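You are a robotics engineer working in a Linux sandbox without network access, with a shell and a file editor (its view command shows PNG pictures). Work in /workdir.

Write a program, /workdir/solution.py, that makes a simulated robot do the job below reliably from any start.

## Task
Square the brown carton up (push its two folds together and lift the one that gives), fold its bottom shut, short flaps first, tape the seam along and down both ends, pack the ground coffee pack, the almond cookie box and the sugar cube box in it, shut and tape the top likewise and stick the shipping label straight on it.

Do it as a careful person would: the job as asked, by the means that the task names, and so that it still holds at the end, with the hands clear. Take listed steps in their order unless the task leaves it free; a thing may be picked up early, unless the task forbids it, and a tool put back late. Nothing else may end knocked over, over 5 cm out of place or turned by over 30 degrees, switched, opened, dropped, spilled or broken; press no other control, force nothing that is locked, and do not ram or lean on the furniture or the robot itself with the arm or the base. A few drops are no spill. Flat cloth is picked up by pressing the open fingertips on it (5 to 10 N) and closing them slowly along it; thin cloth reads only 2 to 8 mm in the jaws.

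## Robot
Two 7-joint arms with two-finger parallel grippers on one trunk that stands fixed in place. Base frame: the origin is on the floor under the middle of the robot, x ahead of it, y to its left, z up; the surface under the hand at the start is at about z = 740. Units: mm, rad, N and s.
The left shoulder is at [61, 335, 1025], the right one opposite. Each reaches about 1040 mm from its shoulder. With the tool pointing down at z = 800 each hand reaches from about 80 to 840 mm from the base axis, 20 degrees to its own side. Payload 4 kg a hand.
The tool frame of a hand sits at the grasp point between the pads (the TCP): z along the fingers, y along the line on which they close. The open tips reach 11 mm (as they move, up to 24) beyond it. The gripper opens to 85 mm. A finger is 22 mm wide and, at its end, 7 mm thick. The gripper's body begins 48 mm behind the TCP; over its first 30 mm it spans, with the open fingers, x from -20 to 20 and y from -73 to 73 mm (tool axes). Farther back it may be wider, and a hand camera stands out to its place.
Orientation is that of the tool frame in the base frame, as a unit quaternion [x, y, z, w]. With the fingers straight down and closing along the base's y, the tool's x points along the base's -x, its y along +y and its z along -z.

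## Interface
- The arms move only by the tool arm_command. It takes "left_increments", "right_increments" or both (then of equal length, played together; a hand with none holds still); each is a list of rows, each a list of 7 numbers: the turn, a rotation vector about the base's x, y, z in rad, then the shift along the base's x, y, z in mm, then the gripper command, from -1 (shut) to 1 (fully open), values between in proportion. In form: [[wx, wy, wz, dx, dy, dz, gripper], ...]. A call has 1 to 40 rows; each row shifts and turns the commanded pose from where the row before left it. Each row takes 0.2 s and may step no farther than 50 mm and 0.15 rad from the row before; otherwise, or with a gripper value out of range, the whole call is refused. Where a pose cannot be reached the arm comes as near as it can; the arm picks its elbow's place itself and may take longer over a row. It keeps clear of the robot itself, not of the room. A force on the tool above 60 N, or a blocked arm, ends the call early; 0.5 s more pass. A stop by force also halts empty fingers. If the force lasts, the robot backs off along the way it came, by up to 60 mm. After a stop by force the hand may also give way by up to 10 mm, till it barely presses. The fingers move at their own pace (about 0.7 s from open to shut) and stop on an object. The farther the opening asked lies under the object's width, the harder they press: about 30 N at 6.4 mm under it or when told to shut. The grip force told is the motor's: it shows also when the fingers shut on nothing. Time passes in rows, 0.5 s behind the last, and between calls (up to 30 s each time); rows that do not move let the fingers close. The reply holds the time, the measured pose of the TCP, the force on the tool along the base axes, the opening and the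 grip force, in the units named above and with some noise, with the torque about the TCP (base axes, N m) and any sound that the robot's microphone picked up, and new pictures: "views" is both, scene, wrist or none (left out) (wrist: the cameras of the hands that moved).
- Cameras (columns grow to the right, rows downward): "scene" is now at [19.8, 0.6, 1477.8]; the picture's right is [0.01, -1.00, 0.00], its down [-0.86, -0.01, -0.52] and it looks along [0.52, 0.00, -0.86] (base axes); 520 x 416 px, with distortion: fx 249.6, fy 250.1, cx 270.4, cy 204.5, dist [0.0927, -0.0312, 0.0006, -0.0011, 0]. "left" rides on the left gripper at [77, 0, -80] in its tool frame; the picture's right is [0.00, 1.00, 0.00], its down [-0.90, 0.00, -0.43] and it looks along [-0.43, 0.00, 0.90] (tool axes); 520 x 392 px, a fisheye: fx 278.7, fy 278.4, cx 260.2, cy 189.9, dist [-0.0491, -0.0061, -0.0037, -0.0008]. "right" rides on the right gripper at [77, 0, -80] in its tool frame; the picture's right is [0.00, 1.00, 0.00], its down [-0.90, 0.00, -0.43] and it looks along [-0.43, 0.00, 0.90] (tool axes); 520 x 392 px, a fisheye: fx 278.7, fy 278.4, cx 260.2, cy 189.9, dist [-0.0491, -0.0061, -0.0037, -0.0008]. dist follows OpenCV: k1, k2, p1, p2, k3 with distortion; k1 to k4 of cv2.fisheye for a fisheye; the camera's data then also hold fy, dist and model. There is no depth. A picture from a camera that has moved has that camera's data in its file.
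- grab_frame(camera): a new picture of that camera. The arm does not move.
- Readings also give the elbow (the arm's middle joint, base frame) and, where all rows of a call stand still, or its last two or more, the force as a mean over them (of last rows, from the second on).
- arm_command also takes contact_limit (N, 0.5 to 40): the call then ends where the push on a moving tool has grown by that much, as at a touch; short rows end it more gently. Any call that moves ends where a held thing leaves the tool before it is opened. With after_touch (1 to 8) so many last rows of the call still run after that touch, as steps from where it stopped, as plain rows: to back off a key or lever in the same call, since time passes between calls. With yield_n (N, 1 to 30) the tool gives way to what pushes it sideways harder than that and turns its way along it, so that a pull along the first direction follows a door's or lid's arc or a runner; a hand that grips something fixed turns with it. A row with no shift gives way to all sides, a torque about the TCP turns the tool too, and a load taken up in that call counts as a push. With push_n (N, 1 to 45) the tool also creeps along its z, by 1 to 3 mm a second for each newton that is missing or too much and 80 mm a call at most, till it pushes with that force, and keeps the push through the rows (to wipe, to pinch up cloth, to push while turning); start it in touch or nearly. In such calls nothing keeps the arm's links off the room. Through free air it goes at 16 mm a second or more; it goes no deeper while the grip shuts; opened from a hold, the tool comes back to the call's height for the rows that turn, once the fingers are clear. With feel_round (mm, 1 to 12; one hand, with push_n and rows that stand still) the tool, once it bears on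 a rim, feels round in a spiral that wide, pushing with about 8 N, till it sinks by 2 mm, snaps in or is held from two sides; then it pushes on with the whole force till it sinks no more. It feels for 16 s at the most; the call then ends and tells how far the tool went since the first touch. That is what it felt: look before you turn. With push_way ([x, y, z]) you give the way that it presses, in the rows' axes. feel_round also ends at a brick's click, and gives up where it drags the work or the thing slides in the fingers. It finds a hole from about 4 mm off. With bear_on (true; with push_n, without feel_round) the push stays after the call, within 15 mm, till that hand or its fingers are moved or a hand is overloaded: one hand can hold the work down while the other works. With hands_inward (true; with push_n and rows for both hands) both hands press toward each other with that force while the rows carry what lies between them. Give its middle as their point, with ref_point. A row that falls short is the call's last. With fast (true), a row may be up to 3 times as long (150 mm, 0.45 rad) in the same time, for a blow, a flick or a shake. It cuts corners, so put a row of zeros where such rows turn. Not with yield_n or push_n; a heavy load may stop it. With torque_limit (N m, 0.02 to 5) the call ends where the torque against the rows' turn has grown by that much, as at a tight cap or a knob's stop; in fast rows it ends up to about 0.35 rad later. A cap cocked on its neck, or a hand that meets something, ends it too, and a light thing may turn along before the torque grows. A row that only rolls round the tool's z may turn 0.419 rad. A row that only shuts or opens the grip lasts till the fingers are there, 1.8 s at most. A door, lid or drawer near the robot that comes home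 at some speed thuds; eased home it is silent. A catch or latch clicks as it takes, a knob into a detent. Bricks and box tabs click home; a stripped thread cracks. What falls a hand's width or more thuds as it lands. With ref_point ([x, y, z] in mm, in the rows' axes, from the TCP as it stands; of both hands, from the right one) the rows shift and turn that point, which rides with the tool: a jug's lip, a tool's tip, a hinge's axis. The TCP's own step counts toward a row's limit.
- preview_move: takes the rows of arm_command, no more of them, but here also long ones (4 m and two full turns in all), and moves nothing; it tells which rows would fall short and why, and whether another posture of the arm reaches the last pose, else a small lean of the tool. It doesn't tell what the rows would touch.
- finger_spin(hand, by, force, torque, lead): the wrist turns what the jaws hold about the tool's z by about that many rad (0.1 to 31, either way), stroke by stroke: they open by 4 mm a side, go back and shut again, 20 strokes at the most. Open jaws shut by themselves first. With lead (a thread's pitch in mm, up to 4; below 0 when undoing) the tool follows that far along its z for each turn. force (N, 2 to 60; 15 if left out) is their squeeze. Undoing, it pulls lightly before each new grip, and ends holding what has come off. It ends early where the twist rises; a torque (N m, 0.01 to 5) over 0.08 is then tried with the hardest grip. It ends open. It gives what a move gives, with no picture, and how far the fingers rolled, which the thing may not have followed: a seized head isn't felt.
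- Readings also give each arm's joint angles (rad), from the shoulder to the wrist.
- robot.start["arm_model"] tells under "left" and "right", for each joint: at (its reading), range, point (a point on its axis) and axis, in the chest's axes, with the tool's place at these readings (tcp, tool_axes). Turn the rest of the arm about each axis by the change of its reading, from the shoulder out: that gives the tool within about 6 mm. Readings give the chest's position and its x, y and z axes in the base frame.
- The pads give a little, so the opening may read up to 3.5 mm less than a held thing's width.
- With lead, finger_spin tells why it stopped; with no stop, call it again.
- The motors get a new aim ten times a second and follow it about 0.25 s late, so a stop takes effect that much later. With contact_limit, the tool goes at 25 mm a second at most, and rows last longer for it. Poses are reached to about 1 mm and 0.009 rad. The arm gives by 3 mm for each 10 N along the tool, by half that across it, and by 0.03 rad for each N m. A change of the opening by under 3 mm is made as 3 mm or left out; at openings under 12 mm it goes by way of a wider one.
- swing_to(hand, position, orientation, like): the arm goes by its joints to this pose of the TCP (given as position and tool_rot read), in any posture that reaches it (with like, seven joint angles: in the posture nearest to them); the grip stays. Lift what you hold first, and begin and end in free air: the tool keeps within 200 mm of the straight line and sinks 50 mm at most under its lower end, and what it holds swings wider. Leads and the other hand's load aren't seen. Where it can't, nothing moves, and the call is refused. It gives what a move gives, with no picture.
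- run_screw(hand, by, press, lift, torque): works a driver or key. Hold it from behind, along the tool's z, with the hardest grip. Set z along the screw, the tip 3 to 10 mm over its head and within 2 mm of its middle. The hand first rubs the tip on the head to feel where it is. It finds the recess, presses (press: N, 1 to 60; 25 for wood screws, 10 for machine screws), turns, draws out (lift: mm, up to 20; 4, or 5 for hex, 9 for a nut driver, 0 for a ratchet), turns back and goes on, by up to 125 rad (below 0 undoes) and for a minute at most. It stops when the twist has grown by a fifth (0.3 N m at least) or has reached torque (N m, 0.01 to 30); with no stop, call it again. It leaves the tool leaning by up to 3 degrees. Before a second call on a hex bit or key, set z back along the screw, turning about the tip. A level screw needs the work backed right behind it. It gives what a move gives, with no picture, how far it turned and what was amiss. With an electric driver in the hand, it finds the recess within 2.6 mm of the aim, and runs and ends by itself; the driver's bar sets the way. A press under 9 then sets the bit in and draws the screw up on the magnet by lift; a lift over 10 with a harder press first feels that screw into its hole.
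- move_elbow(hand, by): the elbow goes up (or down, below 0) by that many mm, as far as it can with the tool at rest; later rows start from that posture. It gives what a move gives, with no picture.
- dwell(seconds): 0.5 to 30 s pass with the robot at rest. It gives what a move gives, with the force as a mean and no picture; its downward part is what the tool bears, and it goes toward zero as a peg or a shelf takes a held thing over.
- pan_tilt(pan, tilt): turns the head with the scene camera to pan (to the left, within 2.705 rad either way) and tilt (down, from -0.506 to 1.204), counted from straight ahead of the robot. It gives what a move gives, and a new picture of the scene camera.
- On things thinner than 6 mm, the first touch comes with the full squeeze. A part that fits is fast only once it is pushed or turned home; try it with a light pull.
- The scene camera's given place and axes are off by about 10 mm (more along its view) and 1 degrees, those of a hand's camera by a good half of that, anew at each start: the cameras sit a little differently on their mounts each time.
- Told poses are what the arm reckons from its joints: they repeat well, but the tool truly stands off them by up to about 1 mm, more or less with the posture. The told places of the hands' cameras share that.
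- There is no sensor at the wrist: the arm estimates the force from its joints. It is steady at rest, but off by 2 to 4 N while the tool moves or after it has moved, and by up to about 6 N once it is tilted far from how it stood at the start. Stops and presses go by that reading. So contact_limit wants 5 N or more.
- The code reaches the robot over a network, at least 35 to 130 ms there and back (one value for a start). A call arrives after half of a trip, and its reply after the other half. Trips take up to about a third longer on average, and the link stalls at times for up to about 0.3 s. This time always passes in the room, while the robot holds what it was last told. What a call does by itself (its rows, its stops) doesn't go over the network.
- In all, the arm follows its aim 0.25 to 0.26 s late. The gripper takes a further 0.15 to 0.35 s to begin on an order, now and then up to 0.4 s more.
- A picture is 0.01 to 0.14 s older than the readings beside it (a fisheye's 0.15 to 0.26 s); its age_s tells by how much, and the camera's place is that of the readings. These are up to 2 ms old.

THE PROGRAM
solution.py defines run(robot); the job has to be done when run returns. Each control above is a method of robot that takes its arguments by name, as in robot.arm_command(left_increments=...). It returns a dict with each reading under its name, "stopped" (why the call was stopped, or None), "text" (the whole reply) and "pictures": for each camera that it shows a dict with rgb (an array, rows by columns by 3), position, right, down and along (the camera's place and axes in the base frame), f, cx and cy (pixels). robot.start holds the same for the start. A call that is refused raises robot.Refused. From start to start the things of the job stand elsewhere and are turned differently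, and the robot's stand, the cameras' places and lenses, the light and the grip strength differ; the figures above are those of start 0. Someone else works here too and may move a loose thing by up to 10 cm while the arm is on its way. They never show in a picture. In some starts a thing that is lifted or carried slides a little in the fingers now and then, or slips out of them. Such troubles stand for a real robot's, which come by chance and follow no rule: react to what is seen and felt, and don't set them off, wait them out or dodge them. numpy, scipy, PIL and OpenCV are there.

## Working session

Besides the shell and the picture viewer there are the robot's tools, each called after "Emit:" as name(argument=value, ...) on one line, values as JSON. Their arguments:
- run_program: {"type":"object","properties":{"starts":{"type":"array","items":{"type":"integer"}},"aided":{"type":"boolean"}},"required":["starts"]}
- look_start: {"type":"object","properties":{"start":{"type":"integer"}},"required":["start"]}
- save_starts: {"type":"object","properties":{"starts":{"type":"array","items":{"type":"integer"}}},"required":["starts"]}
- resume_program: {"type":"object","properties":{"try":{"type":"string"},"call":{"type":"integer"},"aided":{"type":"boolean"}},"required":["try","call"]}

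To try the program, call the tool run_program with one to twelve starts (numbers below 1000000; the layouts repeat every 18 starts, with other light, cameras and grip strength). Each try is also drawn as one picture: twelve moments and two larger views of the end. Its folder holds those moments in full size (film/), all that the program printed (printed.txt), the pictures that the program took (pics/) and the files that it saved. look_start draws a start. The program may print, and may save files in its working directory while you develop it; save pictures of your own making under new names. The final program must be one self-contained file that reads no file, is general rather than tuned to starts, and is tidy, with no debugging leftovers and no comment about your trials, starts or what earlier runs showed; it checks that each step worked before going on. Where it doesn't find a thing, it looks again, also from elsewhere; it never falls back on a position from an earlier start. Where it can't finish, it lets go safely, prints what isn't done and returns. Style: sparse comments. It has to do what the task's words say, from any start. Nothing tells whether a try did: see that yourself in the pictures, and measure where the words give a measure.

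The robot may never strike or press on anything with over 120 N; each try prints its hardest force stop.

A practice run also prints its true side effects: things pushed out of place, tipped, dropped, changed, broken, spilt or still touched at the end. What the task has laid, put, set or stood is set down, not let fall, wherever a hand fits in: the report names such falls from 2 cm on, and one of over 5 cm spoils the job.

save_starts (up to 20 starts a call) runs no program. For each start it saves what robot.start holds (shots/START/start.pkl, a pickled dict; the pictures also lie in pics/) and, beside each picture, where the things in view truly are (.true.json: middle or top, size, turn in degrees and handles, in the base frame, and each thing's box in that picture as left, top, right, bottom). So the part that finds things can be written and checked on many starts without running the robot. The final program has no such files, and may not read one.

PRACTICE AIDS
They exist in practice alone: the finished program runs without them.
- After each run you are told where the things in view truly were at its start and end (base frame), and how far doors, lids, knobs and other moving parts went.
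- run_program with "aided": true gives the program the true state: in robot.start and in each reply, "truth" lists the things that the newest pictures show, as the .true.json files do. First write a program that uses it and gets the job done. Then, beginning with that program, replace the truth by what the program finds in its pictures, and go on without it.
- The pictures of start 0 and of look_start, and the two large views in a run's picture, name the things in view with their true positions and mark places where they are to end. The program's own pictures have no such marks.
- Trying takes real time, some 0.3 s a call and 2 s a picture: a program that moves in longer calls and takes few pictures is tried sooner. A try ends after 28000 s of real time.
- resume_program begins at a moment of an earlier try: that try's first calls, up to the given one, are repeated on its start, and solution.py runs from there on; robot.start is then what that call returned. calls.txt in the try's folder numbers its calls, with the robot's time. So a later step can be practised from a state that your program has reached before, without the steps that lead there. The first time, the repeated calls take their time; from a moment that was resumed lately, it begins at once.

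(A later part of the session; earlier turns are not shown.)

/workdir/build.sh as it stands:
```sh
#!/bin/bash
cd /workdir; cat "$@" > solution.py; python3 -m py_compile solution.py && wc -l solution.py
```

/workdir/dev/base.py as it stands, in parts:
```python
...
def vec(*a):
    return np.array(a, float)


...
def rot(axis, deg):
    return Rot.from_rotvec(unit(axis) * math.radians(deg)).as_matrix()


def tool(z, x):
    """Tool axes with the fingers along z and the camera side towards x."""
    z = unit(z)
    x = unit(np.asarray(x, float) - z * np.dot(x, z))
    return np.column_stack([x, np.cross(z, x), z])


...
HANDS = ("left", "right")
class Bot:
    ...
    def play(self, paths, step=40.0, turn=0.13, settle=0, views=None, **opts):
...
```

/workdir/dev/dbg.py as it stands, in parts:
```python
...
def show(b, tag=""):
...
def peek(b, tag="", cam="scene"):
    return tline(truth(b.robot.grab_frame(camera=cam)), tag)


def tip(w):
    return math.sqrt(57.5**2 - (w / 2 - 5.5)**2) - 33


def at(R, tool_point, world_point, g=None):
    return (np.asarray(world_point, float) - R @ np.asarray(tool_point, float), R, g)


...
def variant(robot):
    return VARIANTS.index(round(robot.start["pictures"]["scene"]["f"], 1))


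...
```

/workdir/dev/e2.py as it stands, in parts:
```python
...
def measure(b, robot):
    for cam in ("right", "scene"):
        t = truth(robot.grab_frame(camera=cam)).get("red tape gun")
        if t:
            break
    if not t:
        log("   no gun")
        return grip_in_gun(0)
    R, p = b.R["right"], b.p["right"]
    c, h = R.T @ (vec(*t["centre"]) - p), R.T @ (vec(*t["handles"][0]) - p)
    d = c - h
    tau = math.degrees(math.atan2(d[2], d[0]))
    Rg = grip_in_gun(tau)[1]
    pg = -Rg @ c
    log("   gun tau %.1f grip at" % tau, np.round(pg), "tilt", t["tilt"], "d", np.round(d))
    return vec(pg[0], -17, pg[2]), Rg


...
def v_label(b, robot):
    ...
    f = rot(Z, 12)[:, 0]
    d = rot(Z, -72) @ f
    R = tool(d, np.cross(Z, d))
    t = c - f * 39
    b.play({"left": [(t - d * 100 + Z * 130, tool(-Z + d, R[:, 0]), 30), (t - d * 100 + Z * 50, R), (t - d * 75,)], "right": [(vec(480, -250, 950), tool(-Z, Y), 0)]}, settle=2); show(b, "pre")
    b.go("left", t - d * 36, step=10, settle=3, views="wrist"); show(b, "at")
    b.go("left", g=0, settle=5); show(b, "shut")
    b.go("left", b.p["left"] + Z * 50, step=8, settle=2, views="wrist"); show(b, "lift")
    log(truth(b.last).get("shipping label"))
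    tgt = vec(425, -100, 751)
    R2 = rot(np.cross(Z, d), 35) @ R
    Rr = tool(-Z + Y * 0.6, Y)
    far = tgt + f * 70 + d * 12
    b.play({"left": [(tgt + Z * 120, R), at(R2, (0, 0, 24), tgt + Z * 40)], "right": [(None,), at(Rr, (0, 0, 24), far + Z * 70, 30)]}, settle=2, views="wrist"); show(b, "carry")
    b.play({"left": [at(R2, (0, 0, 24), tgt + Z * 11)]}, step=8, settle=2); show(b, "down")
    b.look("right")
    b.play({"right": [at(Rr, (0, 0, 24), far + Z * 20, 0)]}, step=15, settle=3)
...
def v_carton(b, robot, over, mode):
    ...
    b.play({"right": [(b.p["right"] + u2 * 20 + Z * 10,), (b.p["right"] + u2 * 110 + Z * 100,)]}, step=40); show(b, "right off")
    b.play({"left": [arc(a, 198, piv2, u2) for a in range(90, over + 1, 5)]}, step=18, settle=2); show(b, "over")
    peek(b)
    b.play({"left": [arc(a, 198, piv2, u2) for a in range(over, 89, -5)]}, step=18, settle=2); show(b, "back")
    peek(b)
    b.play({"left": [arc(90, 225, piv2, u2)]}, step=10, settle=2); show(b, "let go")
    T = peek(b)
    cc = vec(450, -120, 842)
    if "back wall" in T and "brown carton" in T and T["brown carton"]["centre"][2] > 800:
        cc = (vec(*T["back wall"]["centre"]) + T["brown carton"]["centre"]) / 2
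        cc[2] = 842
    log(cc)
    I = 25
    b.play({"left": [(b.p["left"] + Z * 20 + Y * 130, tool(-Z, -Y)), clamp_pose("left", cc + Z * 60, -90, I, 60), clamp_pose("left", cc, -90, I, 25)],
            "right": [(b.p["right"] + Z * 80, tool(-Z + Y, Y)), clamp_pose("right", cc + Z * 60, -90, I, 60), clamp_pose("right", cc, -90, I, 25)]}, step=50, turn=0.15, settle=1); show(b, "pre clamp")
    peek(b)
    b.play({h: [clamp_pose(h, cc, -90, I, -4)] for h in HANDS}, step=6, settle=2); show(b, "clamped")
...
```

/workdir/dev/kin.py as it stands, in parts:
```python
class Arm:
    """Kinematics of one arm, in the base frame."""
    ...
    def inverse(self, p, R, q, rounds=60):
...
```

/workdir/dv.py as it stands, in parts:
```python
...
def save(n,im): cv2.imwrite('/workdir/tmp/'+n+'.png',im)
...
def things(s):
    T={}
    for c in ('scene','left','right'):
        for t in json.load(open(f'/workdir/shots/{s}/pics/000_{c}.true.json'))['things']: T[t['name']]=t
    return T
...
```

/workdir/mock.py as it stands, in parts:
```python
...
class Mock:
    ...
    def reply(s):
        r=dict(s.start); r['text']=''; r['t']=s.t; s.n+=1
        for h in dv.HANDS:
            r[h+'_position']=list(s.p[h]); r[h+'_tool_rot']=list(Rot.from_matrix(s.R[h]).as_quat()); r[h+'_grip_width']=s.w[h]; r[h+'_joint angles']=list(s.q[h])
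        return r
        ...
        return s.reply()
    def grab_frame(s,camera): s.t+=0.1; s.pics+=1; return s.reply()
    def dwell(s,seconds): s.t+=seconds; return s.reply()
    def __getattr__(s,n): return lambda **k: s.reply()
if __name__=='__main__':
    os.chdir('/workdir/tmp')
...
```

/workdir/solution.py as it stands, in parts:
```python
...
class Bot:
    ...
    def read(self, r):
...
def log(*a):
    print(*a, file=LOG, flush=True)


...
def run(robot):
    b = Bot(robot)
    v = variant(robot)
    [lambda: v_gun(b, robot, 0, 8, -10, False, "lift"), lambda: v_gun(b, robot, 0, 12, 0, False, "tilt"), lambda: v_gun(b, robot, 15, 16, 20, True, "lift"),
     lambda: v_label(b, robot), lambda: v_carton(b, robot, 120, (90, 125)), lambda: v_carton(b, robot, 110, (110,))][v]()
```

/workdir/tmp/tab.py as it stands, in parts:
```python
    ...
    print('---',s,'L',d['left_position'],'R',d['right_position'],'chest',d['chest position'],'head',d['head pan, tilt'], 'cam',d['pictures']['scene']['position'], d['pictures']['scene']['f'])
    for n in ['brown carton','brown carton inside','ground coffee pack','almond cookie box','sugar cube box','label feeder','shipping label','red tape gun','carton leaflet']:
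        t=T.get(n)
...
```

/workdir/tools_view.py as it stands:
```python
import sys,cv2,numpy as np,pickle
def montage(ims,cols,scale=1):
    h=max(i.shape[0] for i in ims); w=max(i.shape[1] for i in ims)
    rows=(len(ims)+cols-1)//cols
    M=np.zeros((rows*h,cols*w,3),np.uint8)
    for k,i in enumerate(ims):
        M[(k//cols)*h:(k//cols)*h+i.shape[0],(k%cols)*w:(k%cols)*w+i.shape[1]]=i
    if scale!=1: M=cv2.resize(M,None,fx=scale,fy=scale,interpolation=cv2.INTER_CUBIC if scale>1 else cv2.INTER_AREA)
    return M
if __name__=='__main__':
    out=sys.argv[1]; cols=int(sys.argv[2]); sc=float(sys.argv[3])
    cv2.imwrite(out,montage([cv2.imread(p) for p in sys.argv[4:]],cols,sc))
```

View /workdir/tmp/a.png

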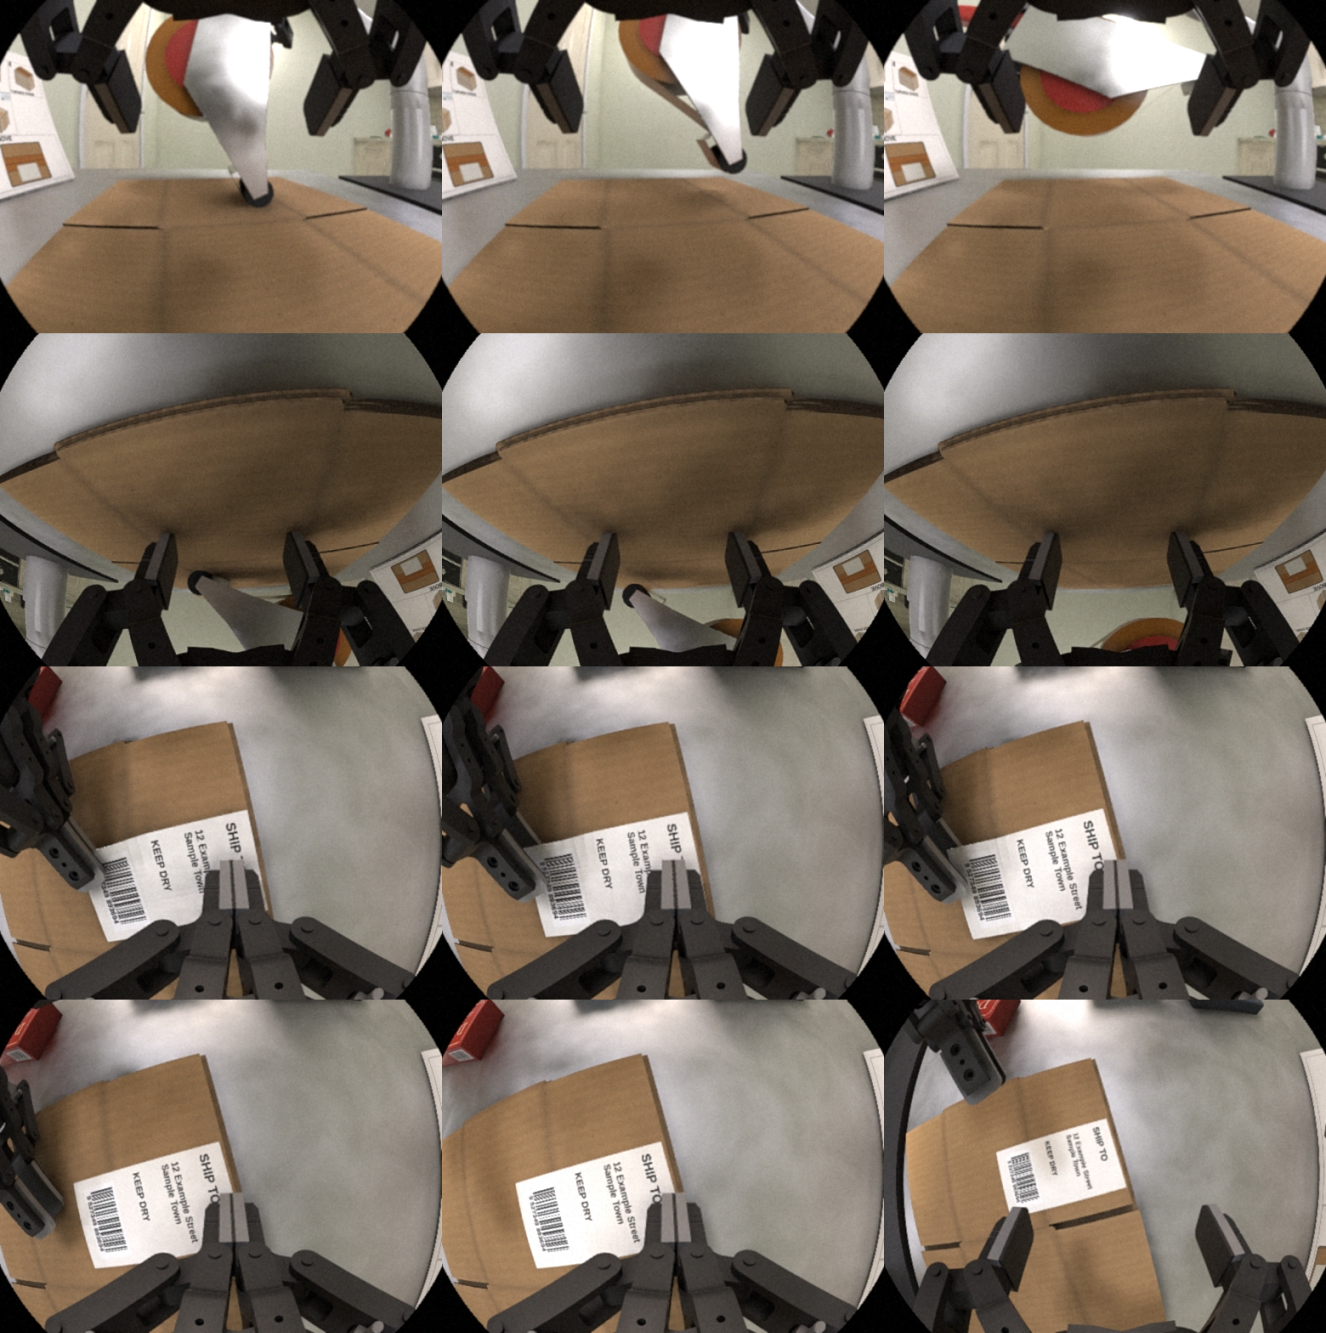

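```bash
cd /workdir
cat > tmp/cmp.py <<'E'
import sys,os,re,numpy as np,importlib.util
sys.path.insert(0,'/workdir'); import mock,dv
for n in (4,58,76):
    os.chdir('/workdir/tmp')
    sp=importlib.util.spec_from_file_location('sol','/workdir/solution.py'); m=importlib.util.module_from_spec(sp); sp.loader.exec_module(m)
    r=mock.Mock(n); 
    import io,contextlib
    with contextlib.redirect_stdout(io.StringIO()): m.run(r)
    a=[l for l in open('log.txt') if l.startswith('        q')]; L=open(f'/workdir/runs/010_start{n}/log.txt').read().split('\n')
    b=[(L[i-1].split(' t=')[0],l) for i,l in enumerate(L) if l.startswith('        q')]
    for k,(x,(t,y)) in enumerate(zip(a,b)):
        if (n==4 and k in(0,1,5,6,13)) or (n==58 and k in (0,4,10)) or (n==76 and k in (0,2,4,5,8,10,12,13,20)):
            f=lambda s:' | '.join(p.split()[-3] for p in s.split('|'))
            print(n,t.ljust(10),'mock',f(x)); print(' '*13,'real',f(y), re.findall(r'e\S+',y))
E
python tmp/cmp.py
```

```text
4 home       mock 0.09,0.33,-0.38,1.64,0.13,1.20,1.08 | -0.20,0.25,-0.09,1.72,0.02,1.17,0.11
              real 0.09,0.33,-0.38,1.63,0.13,1.20,1.07 | 0.49,0.30,0.82,1.75,-0.24,1.20,0.39 ['e196,324,1423', 'e176,-276,1426']
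4 over gun   mock 0.09,0.33,-0.38,1.64,0.13,1.20,1.08 | -0.38,0.57,-0.03,2.05,0.04,0.51,0.37
              real 0.09,0.33,-0.38,1.63,0.13,1.20,1.07 | 0.06,0.62,0.57,2.08,-0.58,0.60,0.98 ['e195,324,1423', 'e308,-322,1365']
4 up         mock 0.18,0.61,-0.32,2.01,-1.52,0.72,-0.66 | -0.53,0.84,-0.12,1.79,-1.14,1.71,-0.32
              real 0.90,0.66,0.70,2.04,-1.70,1.28,-0.69 | -0.42,0.82,0.04,1.81,-1.18,1.79,-0.27 ['e227,129,1355', 'e339,-462,1311']
4 over       mock 0.26,0.92,-0.31,1.99,-1.86,0.69,-0.19 | -0.52,1.00,-0.11,1.78,-1.11,1.66,-0.20
              real 0.88,0.96,0.59,2.02,-1.96,1.33,-0.46 | -0.42,0.98,0.04,1.79,-1.16,1.75,-0.16 ['e286,66,1262', 'e376,-477,1260']
4 tilt 45    mock 0.26,0.92,-0.31,1.99,-1.86,0.69,-0.19 | -0.39,1.17,0.05,1.66,-1.19,1.74,-1.06
              real 0.88,0.96,0.59,2.02,-1.96,1.33,-0.46 | -0.37,1.12,0.08,1.67,-1.19,1.76,-1.09 ['e286,66,1262', 'e410,-473,1209']
58 pre        mock -0.61,1.40,-0.16,2.17,-1.58,1.40,2.00 | -0.35,0.50,-0.78,1.70,0.38,1.11,1.02
              real -0.37,1.40,0.11,2.18,-1.66,1.73,1.99 | 0.19,0.38,0.01,1.72,-0.01,1.05,1.40 ['e445,483,1098', 'e213,-305,1416']
58 carry      mock 0.32,0.97,-0.51,2.33,-3.05,0.94,2.10 | -0.42,0.88,-0.91,1.83,0.25,0.56,1.14
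              real 0.36,0.94,-0.45,2.33,-3.01,0.94,2.02 | -0.08,0.68,-0.33,1.84,-0.58,0.62,1.88 ['e379,216,1274', 'e322,-357,1353']
58 away       mock 0.51,0.79,-0.36,2.53,-3.05,1.08,1.90 | -0.36,1.02,-0.80,1.85,0.33,0.39,1.16
              real 0.50,0.82,-0.38,2.53,-3.06,1.08,1.92 | -0.12,0.84,-0.38,1.86,-0.60,0.47,1.97 ['e332,189,1313', 'e368,-372,1308']
76 down       mock 0.57,0.79,-0.34,1.80,0.41,0.63,0.23 | -0.71,0.91,-0.34,1.76,-0.28,0.89,0.84
              real 0.93,0.75,0.19,1.81,-0.23,0.60,0.80 | 0.11,1.00,0.94,1.83,-1.09,1.48,1.55 ['e237,102,1331', 'e416,-299,1247']
76 moved      mock 0.22,0.55,-0.50,1.65,0.30,1.02,0.75 | -0.49,0.88,-0.49,2.03,-0.56,0.45,0.66
              real 0.67,0.48,0.17,1.68,-0.10,0.99,1.11 | 0.40,0.97,0.85,2.05,-1.38,1.34,1.35 ['e217,211,1397', 'e384,-200,1260']
76 right off  mock 0.45,0.63,-0.50,1.33,0.30,1.26,0.61 | -0.69,0.65,-0.41,1.90,-0.43,0.90,0.64
              real 0.83,0.57,0.17,1.35,-0.10,1.23,0.92 | 0.23,0.81,1.00,1.93,-1.07,1.52,1.29 ['e218,164,1377', 'e363,-268,1310']
76 over       mock 0.68,0.85,-0.46,0.98,0.35,1.37,0.50 | -0.69,0.65,-0.41,1.90,-0.43,0.90,0.64
              real 0.95,0.81,0.18,0.99,-0.13,1.35,0.78 | 0.23,0.81,1.00,1.93,-1.07,1.52,1.29 ['e242,85,1315', 'e364,-268,1309']
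76 pre clamp  mock -0.60,1.51,-1.15,2.29,0.28,-0.45,2.21 | -1.30,1.47,-1.14,2.13,-0.07,0.40,2.77
              real -0.58,1.48,-1.13,2.29,0.34,-0.45,2.13 | -1.26,1.40,-1.08,2.12,-0.28,0.43,2.96 ['e404,569,1070', 'e176,-727,1101']
76 turned     mock -0.37,1.23,-0.97,1.62,-0.50,0.82,1.26 | -0.71,1.13,-0.72,1.55,-0.45,1.32,1.44
              real -0.39,1.27,-1.03,1.62,-0.42,0.79,1.18 | -0.74,1.16,-0.79,1.55,-0.40,1.30,1.39 ['e427,490,1155', 'e337,-595,1197']
76 free       mock 0.17,0.46,-0.63,1.41,0.27,1.36,0.77 | -0.50,0.29,-0.69,1.64,0.19,1.28,1.35
              real 0.12,0.47,-0.70,1.41,0.30,1.36,0.74 | -0.56,0.30,-0.77,1.64,0.22,1.29,1.32 ['e247,314,1401', 'e158,-400,1428']
76 pre short  mock 0.38,0.40,-0.28,1.42,0.11,1.34,-0.66 | 0.05,0.72,-0.71,1.14,0.45,1.43,0.88
              real 0.92,0.40,0.53,1.45,-0.21,1.34,-0.37 | 0.39,0.62,0.01,1.16,-0.01,1.36,1.19 ['e167,201,1411', 'e287,-242,1368']
76 let        mock 0.38,0.40,-0.28,1.42,0.11,1.34,-0.66 | -0.04,0.44,-0.81,1.45,0.32,1.38,0.78
              real 0.92,0.40,0.53,1.45,-0.21,1.34,-0.37 | 0.47,0.33,-0.03,1.47,0.01,1.34,1.07 ['e167,201,1411', 'e185,-273,1423']
```

```bash
cd /workdir
cat > maps.py <<'E'
from dv import *
import re
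def layout(s):
    T=things(s)
    for k in range(1,12):
        if os.path.exists(f'/workdir/shots/{s+18*k}'):
            for n,t in things(s+18*k).items(): T.setdefault(n,t)
    return T
def rect(c,yaw,a0,a1,b0,b1):
    R=rot(Z,yaw)[:2,:2]; return np.array([[a0,b0],[a1,b0],[a1,b1],[a0,b1]])@R.T+np.array(c[:2])
def draw(s,sc=0.27):
    T=layout(s); im=np.full((int(860*sc),int(1150*sc),3),255,np.uint8)
    px=lambda P:np.stack([(450-P[...,1])*sc,(1020-P[...,0])*sc],-1).astype(np.int32)
    for x in range(200,1001,100): cv2.line(im,*map(tuple,px(np.array([[x,450],[x,-700]]))),(225,225,225) if x!=500 else (150,150,150))
    for y in range(-600,401,100): cv2.line(im,*map(tuple,px(np.array([[160,y],[1020,y]]))),(225,225,225) if y else (150,150,150))
    col={'ground coffee pack':(0,0,220),'almond cookie box':(0,200,230),'sugar cube box':(220,100,0),'label feeder':(60,60,60),'shipping label':(200,200,200),'carton leaflet':(120,200,120)}
    for n,c in col.items():
        if n in T:
            t=T[n]; a,b=t['size'][0]/2,t['size'][1]/2; cv2.fillPoly(im,[px(rect(t['centre'],t['yaw'],-a,a,-b,b))],c)
    t=T['brown carton']; cv2.fillPoly(im,[px(rect(t['centre'],t['yaw'],-100,240,-120,120))],(90,140,190)); cv2.polylines(im,[px(rect(t['centre'],t['yaw'],-100,-95,-120,120))],True,(0,0,0))
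    if 'red tape gun' in T:
        t=T['red tape gun']; cv2.fillPoly(im,[px(rect(t['centre'],t['yaw'],-22,152,-62,62))],(0,120,255)); cv2.fillPoly(im,[px(rect(t['centre'],t['yaw'],-152,-22,-28,-6))],(0,0,200))
    if 'red napkin' in T: cv2.circle(im,tuple(map(int,px(np.array(T['red napkin']['centre'][:2])))),int(90*sc),(150,150,255))
    cv2.putText(im,str(s),(5,20),0,0.6,(0,0,0),2); cv2.rectangle(im,(0,0),im.shape[1::-1],(0,0,0))
    return im
if __name__=='__main__':
    save('a',montage([draw(s) for s in range(18)],5))
E
python maps.py
```

```text
Traceback (most recent call last):
  File "/workdir/maps.py", line 27, in <module>
    save('a',montage([draw(s) for s in range(18)],5))
                      ~~~~^^^
  File "/workdir/maps.py", line 20, in draw
    t=T['brown carton']; cv2.fillPoly(im,[px(rect(t['centre'],t['yaw'],-100,240,-120,120))],(90,140,190)); cv2.polylines(im,[px(rect(t['centre'],t['yaw'],-100,-95,-120,120))],True,(0,0,0))
      ~^^^^^^^^^^^^^^^^
KeyError: 'brown carton'
```

View /workdir/tmp/a.png

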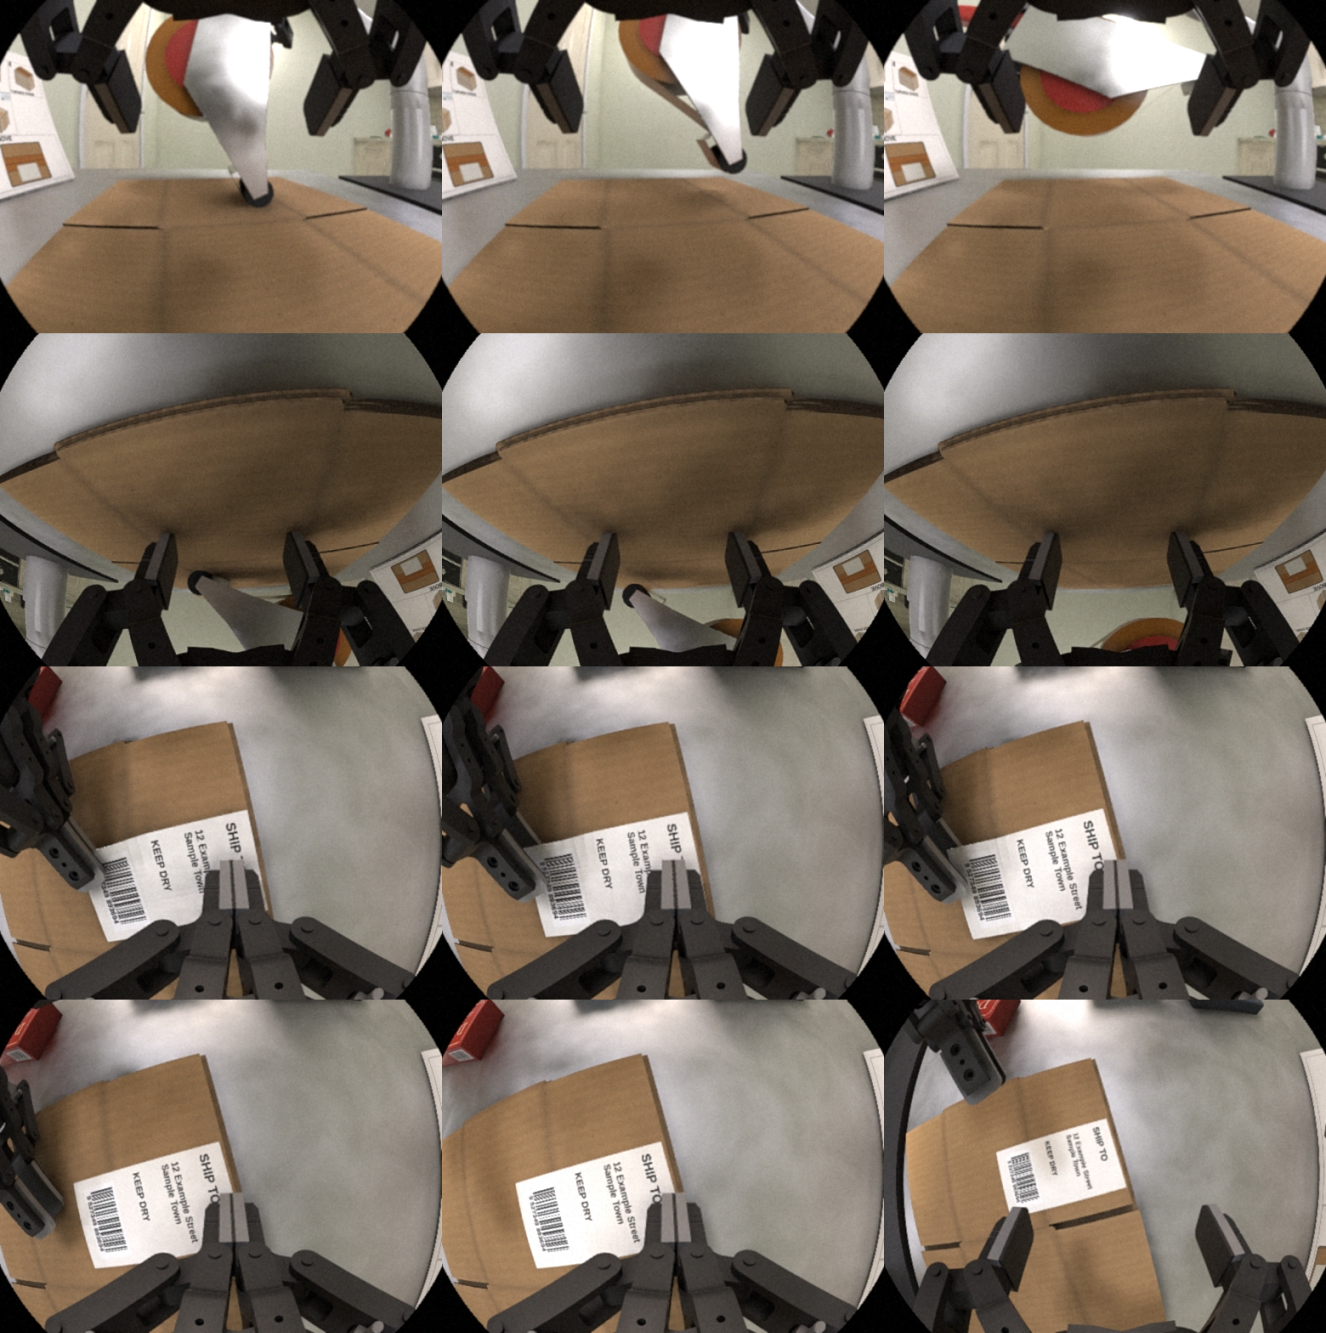

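Emit:
save_starts(starts=[18,19,20,21,23,24,25,26,27,28,29,30,31,32,33,34,35])

```text
shots/18: start.pkl, pics/000_scene.true.json, pics/000_right.true.json, pics/000_left.true.json
shots/19: start.pkl, pics/000_scene.true.json, pics/000_right.true.json, pics/000_left.true.json
shots/20: start.pkl, pics/000_scene.true.json, pics/000_right.true.json, pics/000_left.true.json
shots/21: start.pkl, pics/000_scene.true.json, pics/000_right.true.json, pics/000_left.true.json
shots/23: start.pkl, pics/000_scene.true.json, pics/000_right.true.json, pics/000_left.true.json
shots/24: start.pkl, pics/000_scene.true.json, pics/000_right.true.json, pics/000_left.true.json
shots/25: start.pkl, pics/000_scene.true.json, pics/000_right.true.json, pics/000_left.true.json
shots/26: start.pkl, pics/000_scene.true.json, pics/000_right.true.json, pics/000_left.true.json
shots/27: start.pkl, pics/000_scene.true.json, pics/000_right.true.json, pics/000_left.true.json
shots/28: start.pkl, pics/000_scene.true.json, pics/000_right.true.json, pics/000_left.true.json
shots/29: start.pkl, pics/000_scene.true.json, pics/000_right.true.json, pics/000_left.true.json
shots/30: start.pkl, pics/000_scene.true.json, pics/000_right.true.json, pics/000_left.true.json
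shots/31: start.pkl, pics/000_scene.true.json, pics/000_right.true.json, pics/000_left.true.json
shots/32: start.pkl, pics/000_scene.true.json, pics/000_right.true.json, pics/000_left.true.json
shots/33: start.pkl, pics/000_scene.true.json, pics/000_right.true.json, pics/000_left.true.json
shots/34: start.pkl, pics/000_scene.true.json, pics/000_right.true.json, pics/000_left.true.json
shots/35: start.pkl, pics/000_scene.true.json, pics/000_right.true.json, pics/000_left.true.json
```

Emit:
save_starts(starts=[36,37,38,39,41,42,43,44,45,46,47,48,49,50,51,52,53])

```text
shots/36: start.pkl, pics/000_scene.true.json, pics/000_right.true.json, pics/000_left.true.json
shots/37: start.pkl, pics/000_scene.true.json, pics/000_right.true.json, pics/000_left.true.json
shots/38: start.pkl, pics/000_scene.true.json, pics/000_right.true.json, pics/000_left.true.json
shots/39: start.pkl, pics/000_scene.true.json, pics/000_right.true.json, pics/000_left.true.json
shots/41: start.pkl, pics/000_scene.true.json, pics/000_right.true.json, pics/000_left.true.json
shots/42: start.pkl, pics/000_scene.true.json, pics/000_right.true.json, pics/000_left.true.json
shots/43: start.pkl, pics/000_scene.true.json, pics/000_right.true.json, pics/000_left.true.json
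shots/44: start.pkl, pics/000_scene.true.json, pics/000_right.true.json, pics/000_left.true.json
shots/45: start.pkl, pics/000_scene.true.json, pics/000_right.true.json, pics/000_left.true.json
shots/46: start.pkl, pics/000_scene.true.json, pics/000_right.true.json, pics/000_left.true.json
shots/47: start.pkl, pics/000_scene.true.json, pics/000_right.true.json, pics/000_left.true.json
shots/48: start.pkl, pics/000_scene.true.json, pics/000_right.true.json, pics/000_left.true.json
shots/49: start.pkl, pics/000_scene.true.json, pics/000_right.true.json, pics/000_left.true.json
shots/50: start.pkl, pics/000_scene.true.json, pics/000_right.true.json, pics/000_left.true.json
shots/51: start.pkl, pics/000_scene.true.json, pics/000_right.true.json, pics/000_left.true.json
shots/52: start.pkl, pics/000_scene.true.json, pics/000_right.true.json, pics/000_left.true.json
shots/53: start.pkl, pics/000_scene.true.json, pics/000_right.true.json, pics/000_left.true.json
```

```bash
cd /workdir; python - <<'E'
s=open('maps.py').read()
s=s.replace("    return T\n","""    if 'brown carton' not in T:
        t=T.get('brown carton inside')
        if t:
            hh=np.cross(Z,rot(Z,t['yaw'])[:,0]); T['brown carton']=dict(centre=list(vec(*t.get('centre',t.get('top')))+hh*44.5),yaw=t['yaw'])
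    return T
""",1).replace("    t=T['brown carton']; cv2","    t=T.get('brown carton',dict(centre=[0,0],yaw=0)); cv2")
open('maps.py','w').write(s)
E
python maps.py && python - <<'E'
from maps import *
for s in range(18):
    T=layout(s); f=lambda n:(' %s %4d %4d %4d'%(n.split()[-1][:3],*T[n]['centre'][:2],T[n]['yaw'])) if n in T else ' '*19
    print('%2d'%s,''.join(f(n) for n in ('brown carton','red tape gun','shipping label','carton leaflet','ground coffee pack','almond cookie box','sugar cube box')))
E
```

```text
 0  car  360 -152 -106 gun  456 -470    5 lab  531   30  -93 lea  785 -183  -91 pac  356   32    5 box  275  252 -153 box  463  172  114
 1  car  518 -214  -31 gun  425 -581    6 lab  582   26  -85                    pac  307  -26   -1 box  290  109  -11 box  431   22 -124
 2  car  356  -51  -92 gun  378 -360    0 lab  552  194  -81 lea  702 -136  -93 pac  312  165   90 box  316  297  -21 box  431  173  -70
 3  car  433 -181  -92 gun  419 -553    1 lab  567   22  -91                    pac  281  -91  -88 box  325   45   88 box  475  -22  176
 4  car  401 -117  -80 gun  461 -443    3 lab  545  132  -78 lea  790 -172  -94 pac  268   71  168 box  273  234  123 box  446  121 -172
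 5  car  567 -167  -59 gun  603 -508   -4 lab  706   77  -94                    pac  494   28    9 box  498  162   93 box  614  103 -106
 6  car  496 -160  -92 gun  586 -496   10 lab  662   91 -123                    pac  489   13  170 box  454  139  -95 box  775 -126   72
 7  car  422 -202  -95 gun  418 -548   -6 lab  540   38 -120 lea  760 -239  -89 pac  390    0    9 box  277   95   94 box  397  121   80
 8  car  636 -215  -79 gun  531 -554    3 lab  706  -26  -90                    pac  421    8  -88 box  393 -197   33 box  568   13  -75
 9  car  690  -47  -95 gun  624 -421    2 lab  757  175  -72                    pac  507  143  -14 box  483  286  -43 box  645  192  104
10  car  522 -122   -4 gun  484 -420   26 lab  664  119  -97                    pac  367   84   14 box  379  203   20 box  504  125  -86
11  car  574 -126  -91 gun  512 -536    5 lab  697  100 -104 lea  820 -265  -92 pac  442   37 -107 box  538  149 -180 box  579   28  -16
12  car  567 -254  -89 gun  511 -591    1 lab  688  -61  -90 lea  824 -424  -88 pac  437  -29    3 box  452   82  110 box  578  -66 -154
13  car  560  -85 -119 gun  498 -451   13 lab  628  152 -128                    pac  378   87  165 box  497  228  -81 box  352  195  153
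14  car  429 -135  -72 gun  515 -456    1 lab  668  101  -93                    pac  381   84    1 box  442  238 -100 box  512  117  173
15  car  429 -149  -76 gun  514 -463    6 lab  697  102  -77                    pac  433   23  -11 box  487  151 -131 box  725  -33 -152
16  car  450 -195  -90 gun  494 -568    5 lab  625   25  -90 lea  839 -295  -90 pac  385  -15    2 box  519  -40  159 box  519   96   44
17  car  429 -206  -78 gun  532 -533   13 lab  653   36  -88                    pac  367  -19   30 box  366   93  -13 box  514   24 -113
```

View /workdir/tmp/a.png

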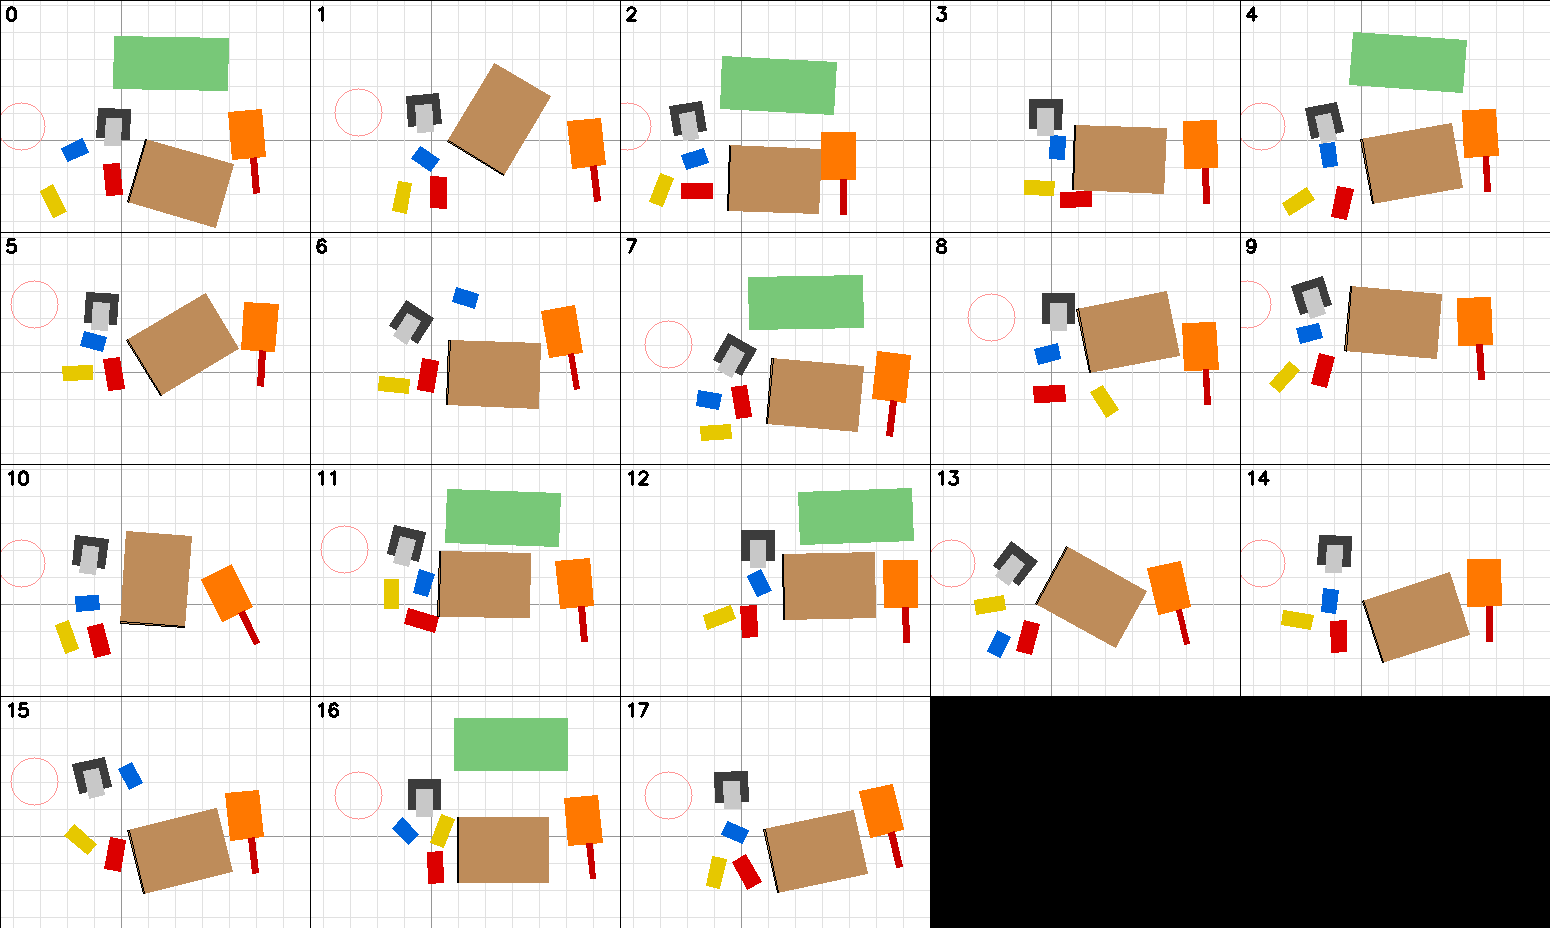

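```bash
cd /workdir; cat > dev/e3.py <<'E'

TABLE = 740.0
SIDE = {"left": 1, "right": -1}
LIKE = {"left": [0.05, 0.4, -0.55, 1.6, 0.2, 1.25, 0.9], "right": [-0.5, 0.4, -0.6, 1.6, 0.2, 1.25, 1.3]}


def cosd(a):
    return math.cos(math.radians(a))


def sind(a):
    return math.sin(math.radians(a))


def swing(b, h, p, R):
    q = b.arm[h].inverse(p, R, LIKE[h])[0]
    b.read(b.robot.swing_to(hand=h, position=list(map(float, p)), orientation=list(map(float, Rot.from_matrix(R).as_quat())), like=list(map(float, q))))


def square(b, c, u, over, r=196):
    w = 50
    t = tip(w)
    RL = tool(-Z, u)

    def left(P, a, r=r):
        return at(RL, (11, 0, t), P - u * r * cosd(a) + Z * (3 + r * sind(a)), w)

    def right(P, lean, gap=0):
        R = tool(-Z * cosd(lean) - u * sind(lean), -u)
        return at(R, (11, 0, t), P + u * (140 + gap) + Z * (2 + 22 * sind(lean)), w)

    P = c + u * 100
    pl, pr = left(P, 0, 208), right(P, 0, 8)
    b.play({"left": [(pl[0] + Z * 100, *pl[1:]), (pl[0] - Z,)], "right": [(pr[0] + Z * 100, *pr[1:]), pr]}, step=50, turn=0.15, settle=1); show(b, "down")
    b.play({"left": [(b.p["left"] + u * 16,)], "right": [(b.p["right"] - u * 16,)]}, step=4, contact_limit=8); show(b, "touch")
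    A, B = b.p["left"] + u * 11, b.p["right"] - u * 11
    log("span", (B - A) @ u)
    P = P + u * (((A + B) / 2 - P) @ u + 30)
    ls, rs = [], []
    for a in (0, 3, 6, 10, 15, 20, 25, 30, 35, 40, 45, 50, 55, 60, 65, 70, 75, 80):
        k = np.clip((a - 25) / 45, 0, 1)
        Q = P - u * 100 * k
        ls.append(left(Q, a))
        rs.append(right(Q, 35 * k, -2 + 5 * k))
    for lo, hi in ((0, 7), (7, 12), (12, 18)):
        b.play({"left": ls[lo:hi], "right": rs[lo:hi]}, step=12, settle=2); show(b, "open")
        peek(b)
    b.play({"left": [(None,)], "right": [(None,)]}, settle=3); show(b, "still")
    b.play({"right": [(b.p["right"] + u * 25 + Z * 15,), (b.p["right"] + u * 110 + Z * 110,)]}, step=40); show(b, "right off")
    b.play({"left": [left(Q, a) for a in range(85, over + 1, 5)]}, step=18, settle=2); show(b, "over")
    peek(b)
    b.play({"left": [left(Q, a) for a in range(over - 5, 89, -5)]}, step=18, settle=2); show(b, "back")
    peek(b)
    b.play({"left": [left(Q, 90, 215), left(Q, 90, 250)]}, step=12, settle=1); show(b, "let go")
    peek(b)
    return Q + u * 70


def clamp_pose(h, centre, e1, rho, gap, w=60, most=35):
    e2 = np.cross(Z, e1)
    n, a, inc = -SIDE[h] * e2, Z * cosd(rho) + e1 * sind(rho), most * cosd(rho)
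    s = 11 * (1 if inc > 0 else -1)
    return at(tool(n * cosd(inc) - a * sind(inc), a), (s, 0, tip(w)), centre + a * s - n * (72 + gap), w)


def stand(b, c, e1, goal, g1):
    e2 = np.cross(Z, e1)
    grip = c + Z * 150
    b.play({h: [(grip + Z * 130 + e2 * SIDE[h] * 190, tool(-Z - 0.3 * SIDE[h] * e2, e1), 60), clamp_pose(h, grip + Z * 30, e1, 90, 70), clamp_pose(h, grip, e1, 90, 30)] for h in HANDS}, step=50, turn=0.15, settle=1); show(b, "pre clamp")
    peek(b)
    b.play({h: [clamp_pose(h, grip, e1, 90, -10)] for h in HANDS}, step=5, contact_limit=12); show(b, "touch")
    gap = ((b.p["left"] - b.p["right"]) @ e2) / 2 - tip(60) - 72
    log("gap", gap)
    b.play({h: [(None,)] for h in HANDS}, settle=3); show(b, "still")
    gap = -4.5
    b.play({h: [clamp_pose(h, grip, e1, 90, gap)] for h in HANDS}, settle=3); show(b, "clamped")
    b.play({h: [(None,)] for h in HANDS}, settle=3); show(b, "still")
    b.play({h: [clamp_pose(h, grip, e1, 90, gap)] for h in HANDS}, settle=3); show(b, "again")
    peek(b)
    path = [(grip + Z * 70, e1, 90)]
    ang = math.degrees(math.atan2(np.cross(e1, g1)[2], e1 @ g1))
    for k in np.linspace(0, 1, 13)[1:]:
        e = rot(Z, ang * k) @ e1
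        mid = c + (goal - c) * k + Z * 175
        path.append((mid + rot(np.cross(Z, e), 90 * k) @ Z * 48, e, 90 + 90 * k))
    end = goal + Z * 121 + g1 * 48
    b.play({h: [clamp_pose(h, *x, gap) for x in path] for h in HANDS}, step=25, turn=0.15, settle=2); show(b, "turned")
    peek(b)
    b.play({h: [clamp_pose(h, end + Z * 8, g1, 180, gap)] for h in HANDS}, step=15, settle=2); show(b, "low")
    b.play({h: [clamp_pose(h, end - Z * 6, g1, 180, gap)] for h in HANDS}, step=3, contact_limit=6); show(b, "set")
    end[2] = b.p["left"][2] - clamp_pose("left", end * 0, g1, 180, gap)[0][2]
    peek(b)
    b.play({h: [clamp_pose(h, end, g1, 180, 8), clamp_pose(h, end + Z * 30, g1, 180, 50), clamp_pose(h, end + Z * 150, g1, 180, 90)] for h in HANDS}, step=30, settle=1); show(b, "free")
    T = peek(b)
    log([(n, t["pivot"]) for n, t in T.items() if "bottom flap" in n])


def flaps(b, c, e1, goals):
    e2 = np.cross(Z, e1)
    top = c + Z * 171

    def flap(out, half, a, r, lift=0):
        return top + out * half + (Z * cosd(a) - out * sind(a)) * r + (Z * sind(a) + out * cosd(a)) * lift
    swing(b, "left", top + Z * 150 + e2 * 250, tool(-Z, -e2)); show(b, "swung")
    swing(b, "right", top + Z * 150 - e2 * 100, tool(-Z, e1)); show(b, "swung")
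    h, R = "right", tool(-Z, e1)
    for out in (e1, -e1):
        corner = (-11 * (out @ e1), 0, 24)
        b.play({h: [at(R, corner, flap(out, 100, 0, 100, 15), 0), at(R, corner, flap(out, 100, 0, 55, 15))]}, step=50, turn=0.15, settle=1); show(b, "pre short")
        for goal in goals:
            def pt(a):
                return at(R, corner if a <= 90 else (-corner[0], 0, 24), flap(out, 100, a, 55 if a <= 90 else 55 - 20 * min(1, (a - 90) / 10), 2))
            b.play({h: [pt(a) for a in list(range(0 if goal == goals[0] else 45, goal, 15)) + [goal]]}, step=14, settle=2); show(b, "short %d" % goal)
            peek(b)
            b.play({h: [pt(a) for a in (goal - 25, goal - 50, 30)] + [(top + Z * 130,)]}, step=25, settle=1); show(b, "let")
            peek(b)
    b.play({h: [(top + Z * 150 + e2 * 150 * SIDE[h], tool(-Z, -SIDE[h] * e2))] for h in HANDS}, step=50, turn=0.15)
    outs = {h: e2 * SIDE[h] for h in HANDS}
    Rs = {h: tool(-Z - outs[h] * 0.8, -outs[h]) for h in HANDS}
    b.play({h: [at(Rs[h], (0, 0, 20), flap(outs[h], 70, 0, 45, 25), 50)] for h in HANDS}, step=50, turn=0.15); show(b, "pre long")
    for lo, hi in ((0, 30), (45, 90)):
        b.play({h: [at(Rs[h], (0, 0, 20), flap(outs[h], 70, a, 42, 10)) for a in range(lo, hi + 1, 15)] for h in HANDS}, step=8, settle=2); show(b, "long")
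        peek(b)
    b.play({h: [(b.p[h] + Z * 60 + outs[h] * 40,)] for h in HANDS}, step=25, settle=2); show(b, "long off")
    peek(b)
    b.robot.dwell(seconds=3)
    peek(b)


def run(robot):
    b = Bot(robot)
    b.arm = {h: Arm(robot.start, h) for h in HANDS}
    v = variant(robot)
    c, u = vec(401, -117, TABLE), rot(Z, -80)[:, 0]
    over, goals, r = [(120, (90, 125), 196), (110, (110,), 195), (130, (135,), 194)][v % 3]
    b.play({"left": [(vec(400, 100, 980), tool(-Z, -Y), 50)], "right": [(vec(450, -350, 980), tool(-Z, Y), 50)]}, step=50, turn=0.15)
    c = square(b, c, u, over, r)
    e1 = np.cross(Z, u)
    T = peek(b)
    if "back wall" in T and "brown carton" in T and T["brown carton"]["centre"][2] > 800:
        c = (vec(*T["back wall"]["centre"]) + T["brown carton"]["centre"]) / 2
        c[2] = TABLE
    goal, g1 = vec(470, -170, TABLE), rot(Z, 20)[:, 0]
    stand(b, c, e1, goal, g1)
    flaps(b, goal, g1, goals)
E
python - <<'E'
s=open('mock.py').read()
s=s.replace("    def grab_frame","""    def swing_to(s,hand,position,orientation,like=None):
        s.p[hand]=np.array(position); s.R[hand]=Rot.from_quat(orientation).as_matrix(); s.q[hand],ok=s.arm[hand].inverse(s.p[hand],s.R[hand],like); s.t+=2.5
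        if not ok: print('  swing UNREACHABLE',hand,np.round(position))
        return s.reply()
    def grab_frame""")
open('mock.py','w').write(s)
E
./build.sh dev/base.py dev/cam.py dev/kin.py dev/dbg.py dev/e3.py; python mock.py 4 2>&1 | cut -c1-170 | tail -40; grep -A1 -E "^(pre clamp|turned|free|swung|pre long)" tmp/log.txt | grep " q " | cut -c1-130
```

```text
399 solution.py
start 4
  call 27 stand 341 left limit [5] [485. -70. 928.] [-0.21  0.83 -0.99  2.06 -3.01  0.18  0.75]
  t=99 calls=63 pics=24
        q 0.01,1.24,-0.38,2.27,-1.99,1.35,2.01 e242,373,1402 g0 | -0.89,1.29,-0.52,1.54,-0.58,1.57,0.97 e186,-355,1426 g0
        q -0.21,0.83,-0.99,2.06,-3.01,0.18,0.75 e242,373,1402 g0 | -0.33,0.92,-0.15,1.26,-0.66,1.57,-0.81 e186,-355,1426 g0
        q -0.69,0.70,-1.39,2.14,-2.97,-0.10,0.69 e242,373,1402 g0 | -0.42,0.96,-0.13,0.85,-0.65,1.94,-0.96 e186,-355,1426 g0
        q 0.30,0.31,-0.53,1.48,0.16,1.39,0.38 e242,373,1402 g0 | -0.42,0.96,-0.13,0.85,-0.65,1.94,-0.96 e186,-355,1426 g0
        q 0.30,0.31,-0.53,1.48,0.16,1.39,0.38 e242,373,1402 g0 | -0.12,0.37,-0.39,1.39,0.14,1.41,0.08 e186,-355,1426 g0
        q 0.04,0.46,-0.79,1.93,-0.05,0.27,0.60 e242,373,1402 g0 | -0.69,0.81,-0.87,1.41,-0.06,1.36,1.88 e186,-355,1426 g0
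```

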